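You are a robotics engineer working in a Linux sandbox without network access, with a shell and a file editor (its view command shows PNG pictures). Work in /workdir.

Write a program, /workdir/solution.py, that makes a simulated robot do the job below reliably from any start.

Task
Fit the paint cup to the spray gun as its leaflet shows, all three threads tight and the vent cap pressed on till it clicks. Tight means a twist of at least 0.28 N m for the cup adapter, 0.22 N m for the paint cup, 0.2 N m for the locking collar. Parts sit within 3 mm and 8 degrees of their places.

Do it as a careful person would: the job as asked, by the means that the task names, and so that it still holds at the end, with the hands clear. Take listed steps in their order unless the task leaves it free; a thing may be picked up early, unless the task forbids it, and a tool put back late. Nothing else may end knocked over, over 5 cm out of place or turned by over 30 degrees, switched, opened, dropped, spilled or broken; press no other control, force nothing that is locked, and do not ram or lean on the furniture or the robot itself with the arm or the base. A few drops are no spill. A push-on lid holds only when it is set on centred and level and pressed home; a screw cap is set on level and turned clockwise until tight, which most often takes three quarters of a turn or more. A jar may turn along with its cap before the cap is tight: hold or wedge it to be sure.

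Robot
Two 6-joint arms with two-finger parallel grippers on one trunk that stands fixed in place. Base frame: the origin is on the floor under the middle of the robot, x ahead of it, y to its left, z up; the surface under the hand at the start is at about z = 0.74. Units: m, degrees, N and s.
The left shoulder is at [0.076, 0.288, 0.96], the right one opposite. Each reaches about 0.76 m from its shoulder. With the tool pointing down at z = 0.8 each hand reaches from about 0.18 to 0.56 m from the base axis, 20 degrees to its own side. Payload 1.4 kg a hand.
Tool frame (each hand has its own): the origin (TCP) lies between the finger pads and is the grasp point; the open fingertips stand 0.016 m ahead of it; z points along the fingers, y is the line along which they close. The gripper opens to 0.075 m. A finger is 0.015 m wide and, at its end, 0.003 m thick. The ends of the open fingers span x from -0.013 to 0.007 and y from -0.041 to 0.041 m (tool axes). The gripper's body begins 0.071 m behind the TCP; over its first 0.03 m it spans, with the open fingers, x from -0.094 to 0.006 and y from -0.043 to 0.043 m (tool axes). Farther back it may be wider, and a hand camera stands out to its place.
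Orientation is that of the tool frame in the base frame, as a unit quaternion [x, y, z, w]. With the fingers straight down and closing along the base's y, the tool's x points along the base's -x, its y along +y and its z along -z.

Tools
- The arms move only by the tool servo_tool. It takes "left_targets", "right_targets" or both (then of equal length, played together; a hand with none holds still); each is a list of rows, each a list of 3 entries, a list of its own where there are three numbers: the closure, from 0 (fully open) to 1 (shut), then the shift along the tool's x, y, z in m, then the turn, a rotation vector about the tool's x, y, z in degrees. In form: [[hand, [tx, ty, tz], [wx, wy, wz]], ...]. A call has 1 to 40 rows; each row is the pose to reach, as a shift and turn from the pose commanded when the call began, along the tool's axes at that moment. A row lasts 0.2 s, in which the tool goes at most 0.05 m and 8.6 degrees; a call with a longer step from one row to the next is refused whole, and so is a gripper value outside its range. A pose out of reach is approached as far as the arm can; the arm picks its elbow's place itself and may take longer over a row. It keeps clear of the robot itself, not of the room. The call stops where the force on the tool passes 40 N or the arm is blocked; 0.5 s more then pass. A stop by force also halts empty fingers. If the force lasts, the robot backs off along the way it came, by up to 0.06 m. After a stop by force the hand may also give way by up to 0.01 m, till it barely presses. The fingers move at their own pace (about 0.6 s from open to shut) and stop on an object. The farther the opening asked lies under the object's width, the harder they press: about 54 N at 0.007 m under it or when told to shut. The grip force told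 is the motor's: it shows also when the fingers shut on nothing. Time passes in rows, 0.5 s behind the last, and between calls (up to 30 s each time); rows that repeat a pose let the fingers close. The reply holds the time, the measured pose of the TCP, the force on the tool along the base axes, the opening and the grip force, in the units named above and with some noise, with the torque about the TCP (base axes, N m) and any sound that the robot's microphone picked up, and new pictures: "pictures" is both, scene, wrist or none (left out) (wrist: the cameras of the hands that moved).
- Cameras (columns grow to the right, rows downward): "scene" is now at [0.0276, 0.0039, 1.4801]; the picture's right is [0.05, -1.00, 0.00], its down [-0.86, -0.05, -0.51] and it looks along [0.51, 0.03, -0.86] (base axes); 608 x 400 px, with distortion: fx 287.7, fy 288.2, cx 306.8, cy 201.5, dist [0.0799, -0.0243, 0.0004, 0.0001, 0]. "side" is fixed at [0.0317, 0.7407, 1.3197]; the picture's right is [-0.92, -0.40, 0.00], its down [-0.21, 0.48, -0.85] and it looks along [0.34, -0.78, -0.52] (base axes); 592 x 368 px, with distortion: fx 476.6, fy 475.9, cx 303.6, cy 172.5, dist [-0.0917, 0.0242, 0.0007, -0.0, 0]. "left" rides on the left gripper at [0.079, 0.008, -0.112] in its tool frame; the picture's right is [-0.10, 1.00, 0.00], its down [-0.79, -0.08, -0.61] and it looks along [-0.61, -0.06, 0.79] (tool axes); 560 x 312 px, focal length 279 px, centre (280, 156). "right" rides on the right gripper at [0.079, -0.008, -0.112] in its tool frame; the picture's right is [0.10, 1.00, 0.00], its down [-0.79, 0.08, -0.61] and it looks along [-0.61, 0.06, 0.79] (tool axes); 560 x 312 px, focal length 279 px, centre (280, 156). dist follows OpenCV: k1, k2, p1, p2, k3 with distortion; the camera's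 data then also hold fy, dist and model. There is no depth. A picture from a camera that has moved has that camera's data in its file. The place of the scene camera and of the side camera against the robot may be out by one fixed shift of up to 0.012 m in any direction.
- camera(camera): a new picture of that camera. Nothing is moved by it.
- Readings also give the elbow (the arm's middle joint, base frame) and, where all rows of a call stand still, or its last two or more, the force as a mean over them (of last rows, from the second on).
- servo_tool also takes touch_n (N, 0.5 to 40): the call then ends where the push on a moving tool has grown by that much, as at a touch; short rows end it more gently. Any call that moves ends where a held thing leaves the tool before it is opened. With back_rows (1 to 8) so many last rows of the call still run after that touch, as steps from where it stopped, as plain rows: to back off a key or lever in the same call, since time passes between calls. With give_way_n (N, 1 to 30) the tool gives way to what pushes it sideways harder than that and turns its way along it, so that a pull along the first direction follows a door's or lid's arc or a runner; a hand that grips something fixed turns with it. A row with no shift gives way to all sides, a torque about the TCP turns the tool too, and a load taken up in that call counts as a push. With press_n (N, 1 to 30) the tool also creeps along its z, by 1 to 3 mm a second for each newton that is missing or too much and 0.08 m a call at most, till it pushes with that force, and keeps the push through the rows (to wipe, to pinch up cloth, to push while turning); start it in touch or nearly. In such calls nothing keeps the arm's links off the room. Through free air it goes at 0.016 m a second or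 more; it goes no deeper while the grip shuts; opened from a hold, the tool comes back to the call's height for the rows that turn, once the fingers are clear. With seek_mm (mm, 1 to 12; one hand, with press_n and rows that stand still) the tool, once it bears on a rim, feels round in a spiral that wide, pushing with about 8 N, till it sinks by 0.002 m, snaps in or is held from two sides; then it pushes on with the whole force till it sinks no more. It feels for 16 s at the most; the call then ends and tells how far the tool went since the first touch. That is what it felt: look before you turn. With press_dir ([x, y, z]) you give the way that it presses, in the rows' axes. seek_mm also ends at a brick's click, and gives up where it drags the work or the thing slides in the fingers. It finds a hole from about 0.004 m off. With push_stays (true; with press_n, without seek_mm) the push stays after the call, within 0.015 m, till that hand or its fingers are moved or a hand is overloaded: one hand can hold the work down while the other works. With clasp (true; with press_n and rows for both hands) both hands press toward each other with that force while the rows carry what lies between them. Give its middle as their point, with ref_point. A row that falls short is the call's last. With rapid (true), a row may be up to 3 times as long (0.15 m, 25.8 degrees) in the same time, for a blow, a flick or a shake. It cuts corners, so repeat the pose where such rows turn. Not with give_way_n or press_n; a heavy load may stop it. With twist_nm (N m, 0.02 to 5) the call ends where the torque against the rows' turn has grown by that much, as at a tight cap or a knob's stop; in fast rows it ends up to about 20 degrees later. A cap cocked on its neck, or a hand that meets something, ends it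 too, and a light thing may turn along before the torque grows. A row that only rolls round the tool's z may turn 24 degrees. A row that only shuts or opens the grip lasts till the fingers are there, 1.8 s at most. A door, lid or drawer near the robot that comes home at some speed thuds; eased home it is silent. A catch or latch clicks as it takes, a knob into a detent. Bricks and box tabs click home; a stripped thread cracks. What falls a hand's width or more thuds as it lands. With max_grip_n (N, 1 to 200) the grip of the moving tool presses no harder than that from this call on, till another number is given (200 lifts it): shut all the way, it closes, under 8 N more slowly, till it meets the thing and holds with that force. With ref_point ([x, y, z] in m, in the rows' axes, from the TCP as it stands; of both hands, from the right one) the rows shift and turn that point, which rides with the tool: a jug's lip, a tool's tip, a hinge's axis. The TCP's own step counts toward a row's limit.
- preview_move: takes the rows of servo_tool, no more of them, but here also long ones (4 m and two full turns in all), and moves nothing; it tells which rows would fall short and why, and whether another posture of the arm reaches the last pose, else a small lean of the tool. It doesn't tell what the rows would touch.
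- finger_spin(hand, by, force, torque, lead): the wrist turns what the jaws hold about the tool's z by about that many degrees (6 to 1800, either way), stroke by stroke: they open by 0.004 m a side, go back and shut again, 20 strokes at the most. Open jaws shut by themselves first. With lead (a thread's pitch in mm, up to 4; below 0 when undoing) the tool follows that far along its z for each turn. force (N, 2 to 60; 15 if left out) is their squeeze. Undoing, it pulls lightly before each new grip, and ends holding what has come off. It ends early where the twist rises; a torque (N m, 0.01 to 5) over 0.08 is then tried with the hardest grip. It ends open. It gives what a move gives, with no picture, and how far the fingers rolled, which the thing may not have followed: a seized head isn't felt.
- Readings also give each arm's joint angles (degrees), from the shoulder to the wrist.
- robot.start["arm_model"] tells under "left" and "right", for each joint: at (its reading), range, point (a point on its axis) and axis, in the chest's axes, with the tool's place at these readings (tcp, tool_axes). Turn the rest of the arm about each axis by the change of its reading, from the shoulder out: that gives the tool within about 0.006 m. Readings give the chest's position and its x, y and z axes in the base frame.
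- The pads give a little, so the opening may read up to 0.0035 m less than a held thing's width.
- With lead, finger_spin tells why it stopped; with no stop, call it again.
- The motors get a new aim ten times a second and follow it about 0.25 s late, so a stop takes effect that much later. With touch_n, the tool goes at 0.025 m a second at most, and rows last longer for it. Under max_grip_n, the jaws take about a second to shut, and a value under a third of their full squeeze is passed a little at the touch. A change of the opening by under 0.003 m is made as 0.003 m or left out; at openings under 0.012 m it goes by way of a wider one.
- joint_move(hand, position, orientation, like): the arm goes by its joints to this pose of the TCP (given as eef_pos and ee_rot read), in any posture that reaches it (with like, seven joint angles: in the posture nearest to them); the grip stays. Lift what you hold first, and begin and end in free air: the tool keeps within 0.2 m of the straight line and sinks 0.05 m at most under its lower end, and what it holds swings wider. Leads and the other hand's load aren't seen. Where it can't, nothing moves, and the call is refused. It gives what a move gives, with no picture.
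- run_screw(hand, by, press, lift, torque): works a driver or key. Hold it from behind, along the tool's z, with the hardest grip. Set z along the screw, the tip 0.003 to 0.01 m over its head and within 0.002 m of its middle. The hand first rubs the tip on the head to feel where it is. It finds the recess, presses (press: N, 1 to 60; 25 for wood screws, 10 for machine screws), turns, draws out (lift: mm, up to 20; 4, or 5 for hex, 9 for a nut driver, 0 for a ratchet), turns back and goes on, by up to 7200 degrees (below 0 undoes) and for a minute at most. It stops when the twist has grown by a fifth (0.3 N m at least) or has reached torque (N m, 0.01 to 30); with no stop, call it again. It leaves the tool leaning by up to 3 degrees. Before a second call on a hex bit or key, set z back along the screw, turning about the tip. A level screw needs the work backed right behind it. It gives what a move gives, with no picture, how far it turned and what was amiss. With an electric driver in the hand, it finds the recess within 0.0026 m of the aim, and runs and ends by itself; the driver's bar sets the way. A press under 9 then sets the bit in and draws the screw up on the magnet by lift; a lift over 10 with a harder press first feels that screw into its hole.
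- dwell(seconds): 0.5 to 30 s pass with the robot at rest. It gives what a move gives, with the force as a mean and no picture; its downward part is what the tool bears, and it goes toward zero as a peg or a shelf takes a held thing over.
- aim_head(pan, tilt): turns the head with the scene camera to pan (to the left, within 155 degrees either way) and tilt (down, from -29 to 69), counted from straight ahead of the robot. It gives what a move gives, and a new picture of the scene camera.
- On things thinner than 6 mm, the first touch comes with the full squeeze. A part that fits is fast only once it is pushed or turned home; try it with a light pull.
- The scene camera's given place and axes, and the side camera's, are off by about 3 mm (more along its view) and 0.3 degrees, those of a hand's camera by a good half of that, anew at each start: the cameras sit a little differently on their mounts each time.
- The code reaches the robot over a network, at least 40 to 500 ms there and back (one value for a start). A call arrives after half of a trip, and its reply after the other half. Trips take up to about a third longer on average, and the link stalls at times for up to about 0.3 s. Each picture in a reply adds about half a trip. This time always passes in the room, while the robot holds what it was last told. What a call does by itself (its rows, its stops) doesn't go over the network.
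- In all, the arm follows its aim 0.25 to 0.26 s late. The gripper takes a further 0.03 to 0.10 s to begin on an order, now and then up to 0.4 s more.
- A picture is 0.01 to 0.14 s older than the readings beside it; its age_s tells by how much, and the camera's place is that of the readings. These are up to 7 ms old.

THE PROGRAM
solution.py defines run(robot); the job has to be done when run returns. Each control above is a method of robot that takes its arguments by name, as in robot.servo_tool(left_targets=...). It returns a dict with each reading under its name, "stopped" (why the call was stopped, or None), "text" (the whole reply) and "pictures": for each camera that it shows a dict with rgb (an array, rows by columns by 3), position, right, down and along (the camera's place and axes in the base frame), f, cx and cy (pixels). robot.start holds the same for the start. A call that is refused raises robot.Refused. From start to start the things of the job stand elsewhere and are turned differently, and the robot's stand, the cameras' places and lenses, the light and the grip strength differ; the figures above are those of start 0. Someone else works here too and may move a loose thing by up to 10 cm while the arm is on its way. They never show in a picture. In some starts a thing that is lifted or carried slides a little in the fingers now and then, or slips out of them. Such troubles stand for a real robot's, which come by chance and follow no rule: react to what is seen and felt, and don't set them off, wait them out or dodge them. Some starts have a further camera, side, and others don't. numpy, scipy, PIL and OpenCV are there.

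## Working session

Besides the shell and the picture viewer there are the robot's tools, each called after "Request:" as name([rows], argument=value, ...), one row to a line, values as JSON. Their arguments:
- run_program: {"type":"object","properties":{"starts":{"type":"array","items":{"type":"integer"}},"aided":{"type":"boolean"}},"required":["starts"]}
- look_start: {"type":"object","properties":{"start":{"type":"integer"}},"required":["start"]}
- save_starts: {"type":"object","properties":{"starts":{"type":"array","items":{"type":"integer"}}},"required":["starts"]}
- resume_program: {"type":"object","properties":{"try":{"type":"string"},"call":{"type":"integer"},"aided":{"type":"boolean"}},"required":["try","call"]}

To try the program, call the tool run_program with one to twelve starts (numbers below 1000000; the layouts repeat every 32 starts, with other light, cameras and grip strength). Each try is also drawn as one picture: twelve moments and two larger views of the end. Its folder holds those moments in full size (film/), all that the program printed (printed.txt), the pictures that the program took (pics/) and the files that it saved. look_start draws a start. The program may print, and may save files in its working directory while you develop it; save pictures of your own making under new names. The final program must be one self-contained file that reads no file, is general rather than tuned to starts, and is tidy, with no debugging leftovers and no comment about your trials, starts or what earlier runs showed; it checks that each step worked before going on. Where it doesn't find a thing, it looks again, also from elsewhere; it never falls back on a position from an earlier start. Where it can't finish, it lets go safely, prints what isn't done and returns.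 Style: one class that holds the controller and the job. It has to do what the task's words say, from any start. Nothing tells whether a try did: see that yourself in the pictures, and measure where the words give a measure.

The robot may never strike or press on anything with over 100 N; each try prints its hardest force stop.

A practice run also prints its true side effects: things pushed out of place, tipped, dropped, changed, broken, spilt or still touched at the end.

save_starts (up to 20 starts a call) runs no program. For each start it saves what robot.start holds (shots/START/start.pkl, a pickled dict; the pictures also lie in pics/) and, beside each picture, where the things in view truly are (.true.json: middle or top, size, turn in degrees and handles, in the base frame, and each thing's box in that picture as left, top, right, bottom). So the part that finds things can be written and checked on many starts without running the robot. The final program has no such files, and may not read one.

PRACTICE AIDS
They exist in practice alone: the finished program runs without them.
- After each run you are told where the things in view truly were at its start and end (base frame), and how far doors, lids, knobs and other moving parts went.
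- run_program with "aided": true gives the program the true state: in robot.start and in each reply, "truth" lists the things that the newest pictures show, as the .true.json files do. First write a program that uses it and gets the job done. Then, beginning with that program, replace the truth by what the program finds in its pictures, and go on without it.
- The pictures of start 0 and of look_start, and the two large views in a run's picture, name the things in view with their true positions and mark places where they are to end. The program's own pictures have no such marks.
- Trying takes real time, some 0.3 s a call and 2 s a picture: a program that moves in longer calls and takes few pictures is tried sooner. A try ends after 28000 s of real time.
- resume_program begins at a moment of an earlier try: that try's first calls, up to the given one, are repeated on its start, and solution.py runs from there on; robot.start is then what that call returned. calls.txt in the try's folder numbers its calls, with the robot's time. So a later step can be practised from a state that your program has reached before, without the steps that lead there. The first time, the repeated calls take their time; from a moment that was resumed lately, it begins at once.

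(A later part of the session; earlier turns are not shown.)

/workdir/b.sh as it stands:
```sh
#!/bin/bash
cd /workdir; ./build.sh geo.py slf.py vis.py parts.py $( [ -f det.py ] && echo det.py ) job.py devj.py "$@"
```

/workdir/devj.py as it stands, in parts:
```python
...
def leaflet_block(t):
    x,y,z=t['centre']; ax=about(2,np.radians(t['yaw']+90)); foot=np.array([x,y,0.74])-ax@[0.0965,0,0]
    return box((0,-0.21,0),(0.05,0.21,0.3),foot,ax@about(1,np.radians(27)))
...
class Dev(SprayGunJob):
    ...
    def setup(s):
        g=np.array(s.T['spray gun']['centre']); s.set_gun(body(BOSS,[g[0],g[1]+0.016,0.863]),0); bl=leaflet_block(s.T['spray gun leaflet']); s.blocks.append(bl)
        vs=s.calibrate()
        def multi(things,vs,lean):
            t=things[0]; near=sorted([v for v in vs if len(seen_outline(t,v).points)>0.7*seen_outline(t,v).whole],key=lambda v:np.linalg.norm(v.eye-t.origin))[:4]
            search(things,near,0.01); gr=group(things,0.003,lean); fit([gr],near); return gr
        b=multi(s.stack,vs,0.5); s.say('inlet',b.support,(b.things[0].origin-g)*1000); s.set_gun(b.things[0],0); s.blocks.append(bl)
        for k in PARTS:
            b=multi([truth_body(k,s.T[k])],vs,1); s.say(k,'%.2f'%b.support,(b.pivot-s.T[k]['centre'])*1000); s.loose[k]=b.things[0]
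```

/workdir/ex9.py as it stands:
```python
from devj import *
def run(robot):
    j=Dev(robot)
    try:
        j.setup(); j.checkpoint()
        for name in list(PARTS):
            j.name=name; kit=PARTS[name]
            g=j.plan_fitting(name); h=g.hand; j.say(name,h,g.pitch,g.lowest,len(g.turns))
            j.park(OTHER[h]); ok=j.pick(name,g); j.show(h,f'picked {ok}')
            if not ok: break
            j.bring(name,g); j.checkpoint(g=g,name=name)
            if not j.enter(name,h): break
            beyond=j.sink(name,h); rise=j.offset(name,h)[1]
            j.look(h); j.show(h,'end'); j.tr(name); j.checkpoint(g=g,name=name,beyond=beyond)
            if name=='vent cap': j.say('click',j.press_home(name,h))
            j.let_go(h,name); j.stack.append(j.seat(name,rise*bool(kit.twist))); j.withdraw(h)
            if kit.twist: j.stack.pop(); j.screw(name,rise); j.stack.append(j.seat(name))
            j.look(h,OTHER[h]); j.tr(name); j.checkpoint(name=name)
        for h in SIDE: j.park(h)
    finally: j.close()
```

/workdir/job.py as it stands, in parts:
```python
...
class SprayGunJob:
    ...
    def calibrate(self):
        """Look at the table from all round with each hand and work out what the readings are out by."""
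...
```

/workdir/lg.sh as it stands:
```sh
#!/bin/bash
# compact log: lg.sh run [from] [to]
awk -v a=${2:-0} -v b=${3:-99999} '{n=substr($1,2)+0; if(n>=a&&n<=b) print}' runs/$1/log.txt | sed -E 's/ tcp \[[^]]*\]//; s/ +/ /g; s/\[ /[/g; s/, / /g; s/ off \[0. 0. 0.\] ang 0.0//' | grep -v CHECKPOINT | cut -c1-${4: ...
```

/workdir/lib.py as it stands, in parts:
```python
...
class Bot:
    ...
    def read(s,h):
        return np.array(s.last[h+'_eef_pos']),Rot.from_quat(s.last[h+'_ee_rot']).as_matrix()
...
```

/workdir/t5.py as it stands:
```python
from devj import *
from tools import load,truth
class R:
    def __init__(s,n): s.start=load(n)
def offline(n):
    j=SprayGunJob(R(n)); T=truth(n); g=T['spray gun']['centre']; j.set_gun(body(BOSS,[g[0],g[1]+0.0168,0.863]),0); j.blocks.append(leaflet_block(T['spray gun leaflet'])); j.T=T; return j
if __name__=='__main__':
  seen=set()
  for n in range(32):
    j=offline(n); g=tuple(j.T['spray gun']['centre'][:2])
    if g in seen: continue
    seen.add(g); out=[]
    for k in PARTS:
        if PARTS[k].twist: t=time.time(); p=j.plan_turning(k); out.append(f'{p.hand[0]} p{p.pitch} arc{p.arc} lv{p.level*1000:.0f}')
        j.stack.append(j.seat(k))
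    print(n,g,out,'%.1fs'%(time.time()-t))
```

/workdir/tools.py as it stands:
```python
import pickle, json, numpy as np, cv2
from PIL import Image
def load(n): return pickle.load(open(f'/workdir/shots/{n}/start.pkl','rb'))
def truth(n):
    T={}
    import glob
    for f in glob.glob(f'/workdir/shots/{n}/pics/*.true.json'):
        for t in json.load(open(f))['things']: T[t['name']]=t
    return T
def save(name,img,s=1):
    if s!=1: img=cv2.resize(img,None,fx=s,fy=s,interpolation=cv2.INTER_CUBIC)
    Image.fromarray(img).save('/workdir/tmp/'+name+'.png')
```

```bash
cd /workdir && python3 - <<'EOF'
s=open('t5.py').read()
s=s.replace("leaflet_block(T['spray gun leaflet'])","leaflet_block(T.get('spray gun leaflet',dict(centre=[g[0]+0.25,g[1],0],yaw=-90)))")
open('t5.py','w').write(s)
EOF
python3 t5.py; python3 - <<'EOF'
import sys; sys.path.insert(0,'/workdir')
from tools import truth
for n in range(32):
    T=truth(n); print(n,T['spray gun']['centre'][:2],{k.split()[-1]:v['tilt'] for k,v in T.items() if v['tilt']>3 and 'leaf' not in k}, len(T))
EOF
```

```text
0 (0.447, -0.064) ['r p5 arc200 lv9', 'r p20 arc125 lv52', 'r p30 arc125 lv28'] 0.1s
1 (0.347, 0.086) ['l p0 arc200 lv8', 'l p0 arc200 lv52', 'l p5 arc160 lv26'] 0.2s
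2 (0.497, 0.036) ['l p20 arc140 lv10', 'l p30 arc120 lv53', 'l p30 arc100 lv28'] 0.1s
3 (0.397, -0.014) ['l p5 arc200 lv9', 'l p15 arc125 lv52', 'l p25 arc120 lv27'] 0.1s
4 (0.397, 0.036) ['l p0 arc200 lv8', 'l p10 arc165 lv51', 'l p20 arc130 lv27'] 0.1s
5 (0.497, 0.086) ['l p10 arc155 lv9', 'l p25 arc125 lv52', 'l p30 arc110 lv28'] 0.1s
10 (0.397, 0.086) ['l p0 arc200 lv8', 'l p5 arc200 lv51', 'l p15 arc140 lv27'] 0.2s
11 (0.497, -0.014) ['l p30 arc125 lv11', 'l p35 arc110 lv53', 'l p40 arc100 lv28'] 0.1s
12 (0.547, 0.036) ['l p30 arc105 lv11', 'l p40 arc105 lv53', 'l p45 arc100 lv28'] 0.1s
13 (0.447, 0.086) ['l p0 arc200 lv8', 'l p15 arc145 lv52', 'l p20 arc115 lv27'] 0.1s
14 (0.397, -0.064) ['r p0 arc200 lv8', 'r p10 arc155 lv51', 'r p20 arc125 lv27'] 0.2s
17 (0.447, -0.014) ['l p15 arc145 lv10', 'l p25 arc115 lv52', 'l p30 arc105 lv28'] 0.1s
21 (0.547, -0.014) ['l p40 arc105 lv11', 'l p45 arc95 lv53', 'l p50 arc95 lv30'] 0.1s
23 (0.447, 0.036) ['l p5 arc200 lv9', 'l p20 arc135 lv52', 'l p25 arc115 lv27'] 0.1s
25 (0.597, -0.014) ['l p50 arc90 lv11', 'l p55 arc90 lv55', 'l p55 arc80 lv30'] 0.1s
0 [0.447, -0.064] {'ring': 33, 'cap': 31} 12
1 [0.347, 0.086] {} 12
2 [0.497, 0.036] {'cup': 90} 11
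3 [0.397, -0.014] {'ring': 30, 'liner': 20} 12
4 [0.397, 0.036] {} 12
5 [0.497, 0.086] {'liner': 17, 'strainer': 21, 'cup': 70} 11
6 [0.397, -0.014] {'strainer': 25, 'lid': 25} 12
7 [0.397, 0.036] {'cup': 90, 'cap': 180} 12
8 [0.397, -0.014] {'liner': 18, 'strainer': 21, 'collar': 13} 12
9 [0.397, -0.014] {'filter': 90, 'strainer': 23} 12
10 [0.397, 0.086] {'liner': 15} 11
11 [0.497, -0.014] {'liner': 21, 'lid': 23} 11
12 [0.547, 0.036] {'adapter': 21} 11
13 [0.447, 0.086] {'lid': 23} 11
14 [0.397, -0.064] {'ring': 37, 'adapter': 23} 11
15 [0.497, 0.086] {} 11
16 [0.397, 0.086] {'collar': 18} 12
17 [0.447, -0.014] {} 11
18 [0.497, -0.014] {'lid': 21} 12
19 [0.397, 0.036] {'ring': 32, 'strainer': 25, 'lid': 21} 11
20 [0.447, -0.064] {'liner': 20} 12
21 [0.547, -0.014] {'cap': 90} 10
22 [0.447, 0.086] {'collar': 13} 12
23 [0.447, 0.036] {'cap': 180} 11
24 [0.347, 0.086] {'collar': 13} 12
25 [0.597, -0.014] {'liner': 20} 11
26 [0.397, 0.036] {'liner': 15, 'cup': 60, 'cap': 180} 12
27 [0.447, 0.086] {'strainer': 19, 'cup': 90} 11
28 [0.497, -0.014] {'ring': 37, 'cup': 90} 12
29 [0.497, -0.014] {'cup': 90} 11
30 [0.397, 0.086] {'strainer': 18} 11
31 [0.397, 0.036] {} 12
```

```bash
cd /workdir && python3 - <<'EOF'
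s=open('devj.py').read()
s=s.replace("bl=leaflet_block(s.T['spray gun leaflet']); s.blocks.append(bl)\n        vs=s.calibrate()","s.blocks.append(leaflet_block(s.T.get('spray gun leaflet',dict(centre=[g[0]+0.25,g[1],0],yaw=-90))))\n        vs=s.calibrate(); bl=leaflet_block(s.T['spray gun leaflet'])")
open('devj.py','w').write(s)
EOF
./b.sh ex9.py
```

```text
(no output)
```

Request:
run_program(starts=[4,31,15,17], aided=true)

```text
start 4: the program crashed; ended at 201 s after 120 calls; force stops 0; side effects: none; picture: runs/018_start4/film.png
truly, at the start (base frame, m): sealing ring middle [0.463, 0.169, 0.753], turned -56.0 degrees; plug filter middle [0.289, 0.086, 0.761], turned 178.0 degrees; cup liner middle [0.337, 0.351, 0.771], turned 131.0 degrees; paint strainer middle [0.499, -0.193, 0.757], turned -7.0 degrees; cup lid middle [0.33, -0.093, 0.763], turned 57.0 degrees; cup adapter middle [0.395, 0.147, 0.762], turned 95.0 degrees; paint cup middle [0.251, 0.025, 0.78], turned -136.0 degrees; locking collar middle [0.496, -0.101, 0.767], turned -81.0 degrees; vent cap middle [0.46, -0.274, 0.756], turned 125.0 degrees; spray gun middle [0.397, 0.036, 0.817], turned -90.0 degrees; gun parts board middle [0.377, 0.053, 0.791], turned -90.0 degrees; spray gun leaflet middle [0.661, 0.047, 0.873], turned -91.0 degrees
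truly, at the end (base frame, m): sealing ring middle [0.397, 0.053, 0.867], turned 170.0 degrees; plug filter middle [0.289, 0.086, 0.761], turned 178.0 degrees; cup liner middle [0.337, 0.351, 0.771], turned 131.0 degrees; paint strainer middle [0.499, -0.193, 0.757], turned -7.0 degrees; cup lid middle [0.33, -0.093, 0.763], turned 57.0 degrees; cup adapter middle [0.397, 0.053, 0.887], turned 148.0 degrees; paint cup middle [0.251, 0.025, 0.78], turned -136.0 degrees; locking collar middle [0.496, -0.101, 0.767], turned -81.0 degrees; vent cap middle [0.46, -0.274, 0.756], turned 125.0 degrees; spray gun middle [0.397, 0.035, 0.817], turned -90.0 degrees; gun parts board middle [0.377, 0.053, 0.791], turned -90.0 degrees; spray gun leaflet middle [0.661, 0.047, 0.873], turned -91.0 degrees
Traceback (most recent call last):
  File "solution.py", line 1386, in run
    if kit.twist: j.stack.pop(); j.screw(name,rise); j.stack.append(j.seat(name))
                                 ~~~~~~~^^^^^^^^^^^
  File "solution.py", line 1242, in screw
    self.travel(hand, place + shift, axes)
    ~~~~~~~~~~~^^^^^^^^^^^^^^^^^^^^^^^^^^^
  File "solution.py", line 894, in travel
    raise NoWay(f"the {hand} arm found no clear way")
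<run_path>.NoWay: the left arm found no clear way

start 31: the program crashed; ended at 439 s after 308 calls; force stops 0; side effects: none; picture: runs/018_start31/film.png
truly, at the start (base frame, m): sealing ring middle [0.404, -0.059, 0.753], turned 110.0 degrees; plug filter middle [0.27, 0.397, 0.761], turned -17.0 degrees; cup liner middle [0.422, 0.23, 0.771], turned 73.0 degrees; paint strainer middle [0.278, -0.024, 0.757], turned -7.0 degrees; cup lid middle [0.342, -0.264, 0.763], turned -147.0 degrees; cup adapter middle [0.355, -0.067, 0.762], turned -101.0 degrees; paint cup middle [0.489, 0.076, 0.78], turned 131.0 degrees; locking collar middle [0.284, 0.145, 0.767], turned -8.0 degrees; vent cap middle [0.478, -0.022, 0.756], turned 162.0 degrees; spray gun middle [0.397, 0.036, 0.817], turned -90.0 degrees; gun parts board middle [0.377, 0.053, 0.791], turned -90.0 degrees; spray gun leaflet middle [0.65, 0.07, 0.873], turned -93.0 degrees
truly, at the end (base frame, m): sealing ring middle [0.397, 0.053, 0.867], turned 96.0 degrees; plug filter middle [0.397, 0.053, 0.897], turned -106.0 degrees; cup liner middle [0.422, 0.23, 0.771], turned 73.0 degrees; paint strainer middle [0.278, -0.024, 0.757], turned -7.0 degrees; cup lid middle [0.342, -0.264, 0.763], turned -147.0 degrees; cup adapter middle [0.397, 0.054, 0.884], turned -150.0 degrees; paint cup middle [0.397, 0.054, 0.92], turned 107.0 degrees; locking collar middle [0.284, 0.145, 0.767], turned -8.0 degrees; vent cap middle [0.478, -0.022, 0.756], turned 162.0 degrees; spray gun middle [0.397, 0.036, 0.817], turned -90.0 degrees; gun parts board middle [0.377, 0.053, 0.791], turned -90.0 degrees; spray gun leaflet middle [0.65, 0.07, 0.873], turned -93.0 degrees
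Traceback (most recent call last):
  File "solution.py", line 1386, in run
    if kit.twist: j.stack.pop(); j.screw(name,rise); j.stack.append(j.seat(name))
                                 ~~~~~~~^^^^^^^^^^^
  File "solution.py", line 1242, in screw
    self.travel(hand, place + shift, axes)
    ~~~~~~~~~~~^^^^^^^^^^^^^^^^^^^^^^^^^^^
  File "solution.py", line 894, in travel
    raise NoWay(f"the {hand} arm found no clear way")
<run_path>.NoWay: the left arm found no clear way

start 15: the program crashed; ended at 167 s after 129 calls; force stops 0; side effects: none; picture: runs/018_start15/film.png
truly, at the start (base frame, m): sealing ring middle [0.579, 0.019, 0.753], turned 113.0 degrees; plug filter middle [0.334, 0.321, 0.752], turned 28.0 degrees; cup liner middle [0.402, 0.379, 0.771], turned 18.0 degrees; paint strainer middle [0.602, -0.166, 0.757], turned -115.0 degrees; cup lid middle [0.417, 0.058, 0.763], turned 164.0 degrees; cup adapter middle [0.427, 0.251, 0.762], turned -80.0 degrees; paint cup middle [0.565, 0.197, 0.78], turned 164.0 degrees; locking collar middle [0.368, -0.221, 0.767], turned 88.0 degrees; vent cap middle [0.579, 0.134, 0.756], turned -5.0 degrees; spray gun middle [0.497, 0.086, 0.817], turned -90.0 degrees; gun parts board middle [0.477, 0.103, 0.791], turned -90.0 degrees
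truly, at the end (base frame, m): sealing ring middle [0.497, 0.104, 0.867], turned 80.0 degrees; plug filter middle [0.334, 0.321, 0.752], turned 28.0 degrees; cup liner middle [0.402, 0.379, 0.771], turned 18.0 degrees; paint strainer middle [0.602, -0.166, 0.757], turned -115.0 degrees; cup lid middle [0.417, 0.058, 0.763], turned 164.0 degrees; cup adapter middle [0.497, 0.103, 0.887], turned -124.0 degrees; paint cup middle [0.565, 0.197, 0.78], turned 164.0 degrees; locking collar middle [0.368, -0.221, 0.767], turned 88.0 degrees; vent cap middle [0.579, 0.134, 0.756], turned -5.0 degrees; spray gun middle [0.497, 0.086, 0.817], turned -90.0 degrees; gun parts board middle [0.477, 0.103, 0.791], turned -90.0 degrees; spray gun leaflet middle [0.774, 0.121, 0.873], turned -93.0 degrees
Traceback (most recent call last):
  File "solution.py", line 1386, in run
    if kit.twist: j.stack.pop(); j.screw(name,rise); j.stack.append(j.seat(name))
                                 ~~~~~~~^^^^^^^^^^^
  File "solution.py", line 1242, in screw
    self.travel(hand, place + shift, axes)
    ~~~~~~~~~~~^^^^^^^^^^^^^^^^^^^^^^^^^^^
  File "solution.py", line 894, in travel
    raise NoWay(f"the {hand} arm found no clear way")
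<run_path>.NoWay: the left arm found no clear way

start 17: the program crashed; ended at 146 s after 109 calls; force stops 0; side effects: sg adapter is still touched; picture: runs/018_start17/film.png
truly, at the start (base frame, m): sealing ring middle [0.436, 0.088, 0.753], turned 172.0 degrees; plug filter middle [0.489, 0.049, 0.761], turned -112.0 degrees; cup liner middle [0.363, 0.064, 0.771], turned 128.0 degrees; paint strainer middle [0.542, -0.015, 0.757], turned -141.0 degrees; cup lid middle [0.509, -0.252, 0.763], turned -92.0 degrees; cup adapter middle [0.547, 0.197, 0.762], turned -173.0 degrees; paint cup middle [0.37, -0.117, 0.78], turned -79.0 degrees; locking collar middle [0.535, -0.164, 0.767], turned -105.0 degrees; vent cap middle [0.287, -0.06, 0.747], turned -111.0 degrees; spray gun middle [0.447, -0.014, 0.817], turned -90.0 degrees; gun parts board middle [0.427, 0.003, 0.791], turned -90.0 degrees
truly, at the end (base frame, m): sealing ring middle [0.448, 0.003, 0.867], turned -153.0 degrees; plug filter middle [0.489, 0.049, 0.761], turned -112.0 degrees; cup liner middle [0.363, 0.064, 0.771], turned 128.0 degrees; paint strainer middle [0.542, -0.015, 0.757], turned -141.0 degrees; cup lid middle [0.509, -0.252, 0.763], turned -92.0 degrees; cup adapter middle [0.546, 0.197, 0.789], turned -173.0 degrees; paint cup middle [0.37, -0.117, 0.78], turned -79.0 degrees; locking collar middle [0.535, -0.164, 0.767], turned -105.0 degrees; vent cap middle [0.287, -0.06, 0.747], turned -111.0 degrees; gun parts board middle [0.427, 0.003, 0.791], turned -90.0 degrees; spray gun middle [0.447, -0.015, 0.817], turned -90.0 degrees; spray gun leaflet middle [0.711, -0.004, 0.873], turned -96.0 degrees; colour wheel leaflet middle [0.946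, 0.223, 0.873], turned -90.0 degrees
Traceback (most recent call last):
  File "solution.py", line 1380, in run
    j.bring(name,g); j.checkpoint(g=g,name=name)
    ~~~~~~~^^^^^^^^
  File "solution.py", line 1115, in bring
    self.travel(hand, *self.holding_pose(hand, self.seat(name, over + 0.010), bearing))
    ~~~~~~~~~~~^^^^^^^^^^^^^^^^^^^^^^^^^^^^^^^^^^^^^^^^^^^^^^^^^^^^^^^^^^^^^^^^^^^^^^^^
  File "solution.py", line 894, in travel
    raise NoWay(f"the {hand} arm found no clear way")
<run_path>.NoWay: the left arm found no clear way
```

```bash
cd /workdir; cat > sm.sh <<'EOF'
#!/bin/bash
# summary of a run
./lg.sh $1 ${2:-37} ${3:-9999} 220 | grep -v "hover\|sink\|shut\|before\|  truth\|  more" | sed -E 's/ T \[[^]]*\]//; s/ nudge.*//; s/ lag \[[^]]*\]//; s/namespace//; s/np.float64//g' | awk '{ if ($3=="dab"||$3=="turn"||$3=="tight"||$3=="snug"||$3=="press") { s=$0; sub(/^\[[0-9]+ [0-9]+\] /,"",s); if ($3!="press") sub(/ F \[.*/,"",s); sub(/ w 0.*/,"",s); sub(/ part ?/,"",s); printf "%s | ", s; nl=1 } else { if (nl) print ""; nl=0; print substr($0,1,170) } }'; echo
EOF
chmod +x sm.sh; ./sm.sh 018_start4
```

```text
[43 102] picked True part [64.7 111.7 -90.1] F [-0.4 0.0 -0.6] w 0.0201 22.0
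[50 123] line sealing ring sup 0.64 0.68 n 275 155 vs truth [-0.5 -0.3 0.6] ax [0.1 0.1] [0.7 0.3]
dab 0[-0.5 0.1 12.1] | 
[58 136] end part [-0.1 -0.1 5.2] F [-0.7 0.7 0.5] w 0.0201 22.2
[58 136] truth sealing ring foot [0. 17. 7.] yaw 170.0 tilt 2 gun [0.397 0.036 0.817] -90.0 0
[62 141] truth sealing ring foot [0. 17. 2.] yaw 170.0 tilt 0 gun [0.397 0.036 0.817] -90.0 0
[62 141] cup adapter left 45.0 0.0020000000000000347 33
[69 159] picked True part [-5.5 97.6 -99.2] F [1.0 -0.2 -2.0] w 0.0258 23.2
[76 178] line cup adapter sup 0.67 0.66 n 414 279 vs truth [-0.2 0.1 0.2] ax [0.3 -0. ] [0.5 -0.1]
dab 0[1.9 0.3 6.5] | 
[81 187] more part [1.2 0.3 2.8] F [-2.0 0.1 2.0] w 0.0258 23.5
[84 191] end part [1.7 -0.8 2.5] F [-2.8 2.3 6.3] w 0.0258 22.9
[84 191] truth cup adapter foot [1. 18. 13.] yaw 149.0 tilt 0 gun [0.397 0.035 0.817] -90.0 0
[87 195] turning cup adapter (hand='left' pitch=10 level=(0.009124383761741794) first=(50.0) arc=165 merit=(11.036475576713087))
```

```bash
cd /workdir && ls && wc -l geo.py slf.py vis.py parts.py job.py devj.py ex9.py
```

```text
__pycache__
b.sh
ba.py
build.sh
c1.py
cal.py
dev.py
devj.py
dv.py
ex1.py
ex2.py
ex3.py
ex4.py
ex5.py
ex6.py
ex7.py
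ex8.py
ex9.py
fd.py
fitk.py
geo.py
job.py
k1.py
kin.py
lg.sh
lib.py
m1.py
m2.py
m3.py
m4.py
m5.py
old
parts.py
pics
prof.py
runs
shots
slf.py
sm.sh
solution.py
start0
t1.py
t2.py
t3.py
t4.py
t5.py
t6.py
t7.py
t8.py
tcal.py
tmp
tools.py
vis.py
  147 geo.py
  110 slf.py
  339 vis.py
   41 parts.py
  656 job.py
   83 devj.py
   20 ex9.py
 1396 total
```

```bash
cd /workdir && cat geo.py slf.py parts.py
```

```text
from contextlib import suppress
from types import SimpleNamespace as Record

import cv2
import numpy as np
from scipy.spatial.transform import Rotation

UP = np.array([0.0, 0.0, 1.0])
SIDE = {"left": 1, "right": -1}
OTHER = {"left": "right", "right": "left"}
OPEN = 0.075
JOINTS = [0, 1, 3, 4, 5, 6]
JOINT_LOW = np.radians([-148, -88, 2, -88, 2, -118])
JOINT_HIGH = np.radians([173, 118, 175, 88, 178, 118])
SHOULDER_OUT, UPPER_ARM, FOREARM, WRIST = 0.02, 0.264, np.array([0.245, 0.0, 0.06]), 0.074
TCP_FROM_WRIST = np.array([0.044, 0.0, 0.1663])
LEVEL_TOOL = np.array([[0.0, 0.0, 1.0], [0.0, 1.0, 0.0], [-1.0, 0.0, 0.0]])


# ---------------------------------------------------------------- geometry

def unit(v):
    return v / (np.linalg.norm(v, axis=-1, keepdims=True) + 1e-12)


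def across(axis):
    """Two unit vectors at right angles to the axis and to each other."""
    u = unit(np.cross([0.0, 1.0, 0.0] if abs(axis[1]) < 0.9 else [1.0, 0.0, 0.0], axis))
    return u, np.cross(axis, u)


def rot(vector):
    return Rotation.from_rotvec(vector).as_matrix()


def log(matrix):
    return Rotation.from_matrix(matrix).as_rotvec()


def swing(a, b):
    """The rotation vector that takes direction a to direction b the shortest way."""
    normal = np.cross(a, b)
    return unit(normal) * np.arctan2(np.linalg.norm(normal), a @ b)


def degrees_between(a, b):
    return np.degrees(np.linalg.norm(swing(a, b)) if a @ b > -0.9999 else np.pi)


def about(index, angle):
    """Rotation matrices about one of the base axes, for any array of angles."""
    cos, sin = np.cos(angle), np.sin(angle)
    matrix = np.zeros(np.shape(angle) + (3, 3))
    i, j = (index + 1) % 3, (index + 2) % 3
    matrix[..., index, index] = 1
    matrix[..., i, i], matrix[..., i, j], matrix[..., j, i], matrix[..., j, j] = cos, -sin, sin, cos
    return matrix


def pointing(yaw, tilt, roll=0.0):
    """Tool axes with the fingers tilted from straight down toward a heading (degrees)."""
    yaw, tilt, roll = np.radians(np.broadcast_arrays(yaw, tilt, roll))
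    return about(2, yaw) @ about(1, np.pi - tilt) @ about(2, roll)


def combinations(*values):
    return [grid.ravel() for grid in np.meshgrid(*values, indexing="ij")]


# ---------------------------------------------------------------- the arms

def arm_base(side):
    return np.array([0.06, 0.3 * side, 0.96])


def forward(side, q):
    """TCP, tool axes, joint places and joint axes for joint angles (any batch)."""
    yaw = about(2, -side * q[..., 0])
    upper = yaw @ about(1, q[..., 1])
    fore = upper @ about(1, q[..., 2] - np.pi / 2)
    wrist = fore @ about(1, q[..., 3])
    bent = wrist @ about(2, side * (q[..., 4] - np.pi / 2))
    axes = bent @ about(0, -side * q[..., 5]) @ LEVEL_TOOL
    shoulder = arm_base(side) + SHOULDER_OUT * yaw[..., 0]
    elbow = shoulder + UPPER_ARM * upper[..., 2]
    knuckle = elbow + fore @ FOREARM
    centre = knuckle + WRIST * wrist[..., 0]
    places = np.stack([arm_base(side) + 0 * elbow, shoulder, elbow, knuckle, centre, centre], -2)
    hinges = np.stack([-side * yaw[..., 2], yaw[..., 1], yaw[..., 1], yaw[..., 1], side * wrist[..., 2],
                       -side * bent[..., 0]], -2)
    return centre + axes @ TCP_FROM_WRIST, axes, places, hinges


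def inverse(side, place, axes):
    """Joint angles for tool poses (any batch); beyond the arm's length the elbow reads zero."""
    centre = place - axes @ TCP_FROM_WRIST - arm_base(side)
    yaw = np.arctan2(centre[..., 1], centre[..., 0])
    local = about(2, -yaw) @ axes @ LEVEL_TOOL.T
    pitch = np.arctan2(-local[..., 2, 0], local[..., 0, 0])
    bend = np.arcsin(np.clip(local[..., 1, 0], -1, 1))
    roll = np.arctan2(-local[..., 1, 2], local[..., 1, 1])
    out = np.hypot(centre[..., 0], centre[..., 1]) - SHOULDER_OUT - WRIST * np.cos(pitch)
    height = centre[..., 2] + WRIST * np.sin(pitch)
    length, crook = np.linalg.norm(FOREARM), np.arctan2(FOREARM[2], FOREARM[0])
    cos = (out ** 2 + height ** 2 - UPPER_ARM ** 2 - length ** 2) / (2 * UPPER_ARM * length)
    fold = np.arccos(np.clip(cos, -1, 1))
    lean = np.arctan2(out, height) - np.arctan2(length * np.sin(fold), UPPER_ARM + length * np.cos(fold))
    elbow = np.where(cos < 1, fold + crook, 0.0)
    return np.stack([-side * yaw, lean, elbow, pitch - lean - elbow + np.pi / 2, np.pi / 2 + side * bend,
                     -side * roll], -1)


def finger_back(z):
    return np.interp(z, [-0.053, -0.038, -0.025, -0.003, 0.016], [-0.095, -0.06, -0.04, -0.02, -0.007])


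def finger_thickness(z):
    return np.interp(z, [-0.05, -0.018, 0.0, 0.016], [0.024, 0.009, 0.005, 0.003])


def make_hand_balls():
    """Balls that cover a hand: rows of x, y, z, radius in tool axes, and the share of the opening added to y."""
    rows = []
    for z in (0.0145, 0.0105, 0.006, 0.001, -0.005, -0.012, -0.02, -0.029, -0.039, -0.05):
        radius = finger_thickness(z) / 2
        front, back = (0.005 if z > 0.012 else 0.007) - radius, finger_back(z) + radius
        for x in np.linspace(back, front, 2 + int((front - back) / (2.6 * radius))):
            rows += [(x, side * radius, z, radius, side / 2) for side in (-1, 1)]
    for x in np.linspace(-0.088, -0.004, 5):
        rows += [(x, y, -0.074, 0.015, 0) for y in np.linspace(-0.049, 0.049, 5)]
    rows += [(x, 0, -0.12, 0.009, 0) for x in (0.0, 0.02, 0.04, 0.06)] + [(0.082, 0, -0.118, 0.024, 0)]
    rows += [(-0.044, 0, z, 0.035, 0) for z in (-0.105, -0.135, -0.166)]
    return np.array(rows)


HAND_BALLS = make_hand_balls()
LINK_SHARES = np.array([[0, 0, 0, 1, 1, 0], [0, 0, 0, 1, 0, 0], [0, 0, 1, 4, 0, 0], [0, 0, 2, 3, 0, 0],
                        [0, 0, 3, 2, 0, 0], [0, 0, 4, 1, 0, 0], [0, 0, 1, 0, 0, 0]], float)
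BALL_RADII = np.r_[HAND_BALLS[:, 3], np.full(len(LINK_SHARES), 0.045)]


def arm_balls(side, q, width):
    """Centres of the balls that cover a hand and its forearm."""
    place, axes, joints, _ = forward(side, q)
    local = HAND_BALLS[:, :3] + np.outer(HAND_BALLS[:, 4] * width, [0, 1, 0])
    hand = place[..., None, :] + local @ np.swapaxes(axes, -1, -2)
    return np.concatenate([hand, LINK_SHARES / LINK_SHARES.sum(1, keepdims=True) @ joints], -2)
from geo import *

# ---------------------------------------------------------------- what the readings are out by
# An arm's error model: six joint offsets, the camera's turn and shift on its mount,
# the give of four joints under gravity, and a shift of the whole arm.
ERROR_SPREAD = np.r_[np.radians([0.5, 0.7, 0.7, 3, 3, 3, 0.2, 0.2, 0.2]), [0.0015] * 3,
                     np.radians([0.02, 0.02, 0.1, 0.2]), [0.003] * 3]
JOINT_GIVE = np.radians([0, 0.06, 0.03, 0.28, 1.0, 0])
LINK_WEIGHTS = 9.81 * np.array([1.5, 1.0, 0.4, 0.4, 0.8])
ZEROED_AT = np.radians([0, 28, 92, 62, 90, 0])


def gravity_torques(side, q):
    _, axes, places, hinges = forward(side, q)
    centres = np.r_[(places[1:4] + places[2:5]) / 2, [places[5], places[5] + 0.04 * axes[:, 2]]]
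    moments = [LINK_WEIGHTS[j - 1:] @ (centres[j - 1:] - places[j]) for j in range(1, 6)]
    return np.r_[0, (np.cross(moments, -UP) * hinges[1:]).sum(1)]


def joint_errors(side, q, errors):
    return errors[:6] + (JOINT_GIVE + np.r_[0, errors[12:16], 0]) * gravity_torques(side, q)


def arm_shift(side, errors):
    return forward(side, ZEROED_AT)[0] - forward(side, ZEROED_AT + errors[:6])[0] + errors[16:]


def corrected(side, q, errors, place, axes):
    """The true pose of a frame on the hand that is read at this place with these axes."""
    read_place, read_axes = forward(side, q)[:2]
    true_place, true_axes = forward(side, q + joint_errors(side, q, errors))[:2]
    turn = true_axes @ read_axes.T
    return true_place + turn @ (place - read_place) + arm_shift(side, errors), turn @ axes


def place_camera(view, errors):
    """Set a hand camera's true pose; returns how that pose changes with the error model."""
    side = SIDE[view.camera]
    _, tool, places, hinges = forward(side, view.q + joint_errors(side, view.q, errors))
    eye, axes = corrected(side, view.q, errors, view.read_eye, view.read_axes)
    view.eye, view.axes = eye + tool @ errors[9:12], axes @ rot(errors[6:9])
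    change = np.zeros((6, len(errors)))
    change[:3, :6], change[3:, :6] = np.cross(hinges, view.eye - places).T, hinges.T
    change[3:, 6:9], change[:3, 9:12], change[:3, 16:] = view.axes, tool, np.eye(3)
    change[:, 12:16] = change[:, 1:5] * gravity_torques(side, view.q)[1:5]
    home, _, places, hinges = forward(side, ZEROED_AT + errors[:6])
    change[:3, :6] -= np.cross(hinges, home - places).T
    return change


def matched_rays(views):
    """Pairs of rays to the same keypoint: the two views, the two rays and the keypoint's blur."""
    sift, found = cv2.SIFT_create(contrastThreshold=0.015, enable_precise_upscale=True), []
    for view in views:
        keys, words = sift.detectAndCompute(cv2.cvtColor(view.rgb, cv2.COLOR_RGB2GRAY), past_fingers(view))
        if len(keys) < 10:
            found.append(None)
            continue
        pixels = np.array([key.pt for key in keys])
        rays = unit(np.c_[(pixels - view.centre) / view.focal, np.ones(len(keys))])
        found.append((np.sqrt(words / words.sum(1, keepdims=True)), rays, np.array([key.size for key in keys])))
    rows = []
    for a, b in zip(*np.triu_indices(len(views), 1)):
        if found[a] and found[b]:
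            likeness = found[a][0] @ found[b][0].T
            i, j = np.arange(len(likeness)), likeness.argmax(1)
            second = np.partition(likeness, -2, axis=1)[:, -2]
            sure = (likeness.argmax(0)[j] == i) & (1 - likeness[i, j] < 0.64 * (1 - second))
            i, j = i[sure], j[sure]
            rows.append(np.c_[np.full(len(i), a), np.full(len(i), b), found[a][1][i], found[b][1][j],
                              np.hypot(1, np.hypot(found[a][2][i], found[b][2][j]) / 8)])
    rows = np.vstack(rows)
    return rows[:, 0].astype(int), rows[:, 1].astype(int), rows[:, 2:5], rows[:, 5:8], rows[:, 8]


def past_fingers(view):
    """Mask of a hand camera's picture without its own open fingers."""
    corners = np.array([(78, 255), (200, 116), (218, 122), (218, 286), (284, 286), (284, 246), (362, 240),
                        (348, 106), (362, 106), (470, 195), (512, 258), (470, 312), (130, 312)])
    mask = cv2.fillPoly(np.full(view.rgb.shape[:2], 255, np.uint8), [corners], 0)
    return mask if view.camera == "left" else mask[:, ::-1].copy()


def calibrate(views):
    """Both arms' error models, such that the rays to every keypoint meet; and how many pairs do."""
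    a, b, ray_a, ray_b, blur = matched_rays(views)
    errors, prior = np.zeros((2, len(ERROR_SPREAD))), np.tile(ERROR_SPREAD, 2) ** -2.0
    arms = [list(SIDE).index(view.camera) for view in views]
    for step in range(30):
        change = np.zeros((len(views), 6) + errors.shape)
        for k, (view, arm) in enumerate(zip(views, arms)):
            change[k, :, arm] = place_camera(view, errors[arm])
        change = change.reshape(len(views), 6, -1)
        eyes, axes = np.array([view.eye for view in views]), np.array([view.axes for view in views])
        da, db = np.einsum("nij,nj->ni", axes[a], ray_a), np.einsum("nij,nj->ni", axes[b], ray_b)
        base = eyes[b] - eyes[a]
        normal, ga, gb = np.cross(da, db), np.cross(db, base), np.cross(base, da)
        size = np.sqrt((ga ** 2).sum(1) + (gb ** 2).sum(1)) + 1e-9
        miss = (base * normal).sum(1) / size
        share = (miss / size)[:, None]
        by_base = normal - share * (np.cross(ga, db) + np.cross(da, gb))
        by_a, by_b = np.cross(da, ga - share * np.cross(gb, base)), np.cross(db, gb - share * np.cross(base, ga))
        pixels = views[0].focal[0] / blur
        slope = (np.einsum("ni,nij->nj", np.c_[-by_base, by_a], change[a])
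                 + np.einsum("ni,nij->nj", np.c_[by_base, by_b], change[b])) * (pixels / size)[:, None]
        miss, scale = miss * pixels, max(0.3, 15 * 0.75 ** step)
        weight = 0.3 / scale ** 2 / (1 + (miss / scale) ** 2) ** (1 if step < 8 else 2)
        errors -= np.linalg.solve((slope.T * weight) @ slope + np.diag(prior),
                                  slope.T @ (weight * miss) + prior * errors.ravel()).reshape(2, -1)
    return dict(zip(SIDE, errors)), int((np.abs(miss) < 0.6).sum())
from vis import *

# ---------------------------------------------------------------- the kit, in the leaflet's order


def part(colour, profile, seat, entry, band, lowest, twist=0.0, turns=0):
    """Heights in mm: of the part's foot over the inlet's boss when seated and at its first touch;
    the band to grip (radius, from, to) and the lowest the fingertips may go, over the part's foot."""
    return Record(shape=solid(profile, colour), seat=seat / 1000, entry=entry / 1000, band=np.array(band) / 1000,
                  lowest=lowest / 1000, twist=twist, turns=turns)


# Colours are ranges of hue (degrees), saturation and brightness.
ANY = (-999, 999)
RED, ORANGE = ((-15, 17), (0.4, 9), ANY), ((16, 33), (0.52, 9), ANY)
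BRASS, YELLOW = ((27, 50), (0.6, 9), ANY), ((39, 62), (0.54, 9), ANY)
GREEN, BLUE = ((68, 150), (0.25, 9), ANY), ((205, 245), (0.3, 9), ANY)
WHITE, GREY, BLACK = (ANY, (-9, 0.24), (0.45, 9)), (ANY, (-9, 0.2), (0.12, 0.78)), (ANY, (-9, 0.4), (-9, 0.36))
WOOD = ((22, 48), (0.22, 0.62), (0.2, 9))
STEEL = (ANY, (-9, 0.25), ANY)
BOSS = solid([(0, -11), (10.8, -11), (10.8, 0), (0, 0)], RED)
SPIGOT = solid([(3.4, 0), (6, 0), (6, 14.6), (4.8, 16), (3.4, 16)], STEEL)
PARTS = {
    "sealing ring": part(GREEN, [(6.1, 0), (10.9, 0), (10.9, 8), (6.1, 8)], 0, 16, (10.9, 0, 8), 1.2),
    "cup adapter": part(BRASS, [(6.3, 0), (13.4, 0), (13.4, 14), (9.3, 14), (9.3, 26), (6.3, 26)],
                        8, 16, (13.4, 0, 14), 2, twist=0.28, turns=3),
    "plug filter": part(ORANGE, [(0, 0), (4.9, 0), (6, 1.1), (6, 3.8), (6, 10), (6, 14), (6, 20.2), (6, 22.9), (4.9, 24),
                         (0, 24)], 22, 34, (6, 1, 23), 13),
    "paint cup": part(GREY, [(9.4, 0), (13.1, 0), (13.1, 12.3), (25.7, 22.3), (25.7, 62), (22.9, 62), (22.9, 22.6),
                       (9.4, 20)], 22, 34, (25.7, 23, 62), 26, twist=0.22, turns=2),
    "cup liner": part(WHITE, [(0, 0), (20.7, 0), (22.7, 2), (22.7, 36), (26, 36), (26, 45), (20.1, 45), (20.1, 3), (0, 3)],
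                      48, 84, (26, 36, 45), 35),
    "paint strainer": part(YELLOW, [(16.7, 0), (19.8, 0), (19.8, 8.8), (25.9, 8.8), (25.9, 17), (16.7, 17)],
                           84.2, 93, (25.9, 8.8, 17), 8),
    "cup lid": part(BLUE, [(0, 0), (16.3, 0), (16.3, 6), (25.9, 6), (25.9, 9.8), (10.7, 9.8), (10.7, 20.5), (5.5, 20.5),
                     (5.5, 27.7), (4.6, 29), (0, 29)], 95.2, 101.2, (10.7, 9.8, 20.5), 11.5),
    "locking collar": part(BLACK, [(26.5, 0), (29.1, 0), (29.1, 37), (17.7, 37), (17.7, 25), (26.5, 25)],
                           80, 105, (29.1, 0, 37), 4, twist=0.2, turns=3),
    "vent cap": part(RED, [(5.8, 0), (9.9, 0), (9.9, 11.8), (8, 14), (0, 14), (0, 11), (5.8, 11)],
                     115.7, 124.2, (9.9, 0, 12), 2),
}
```

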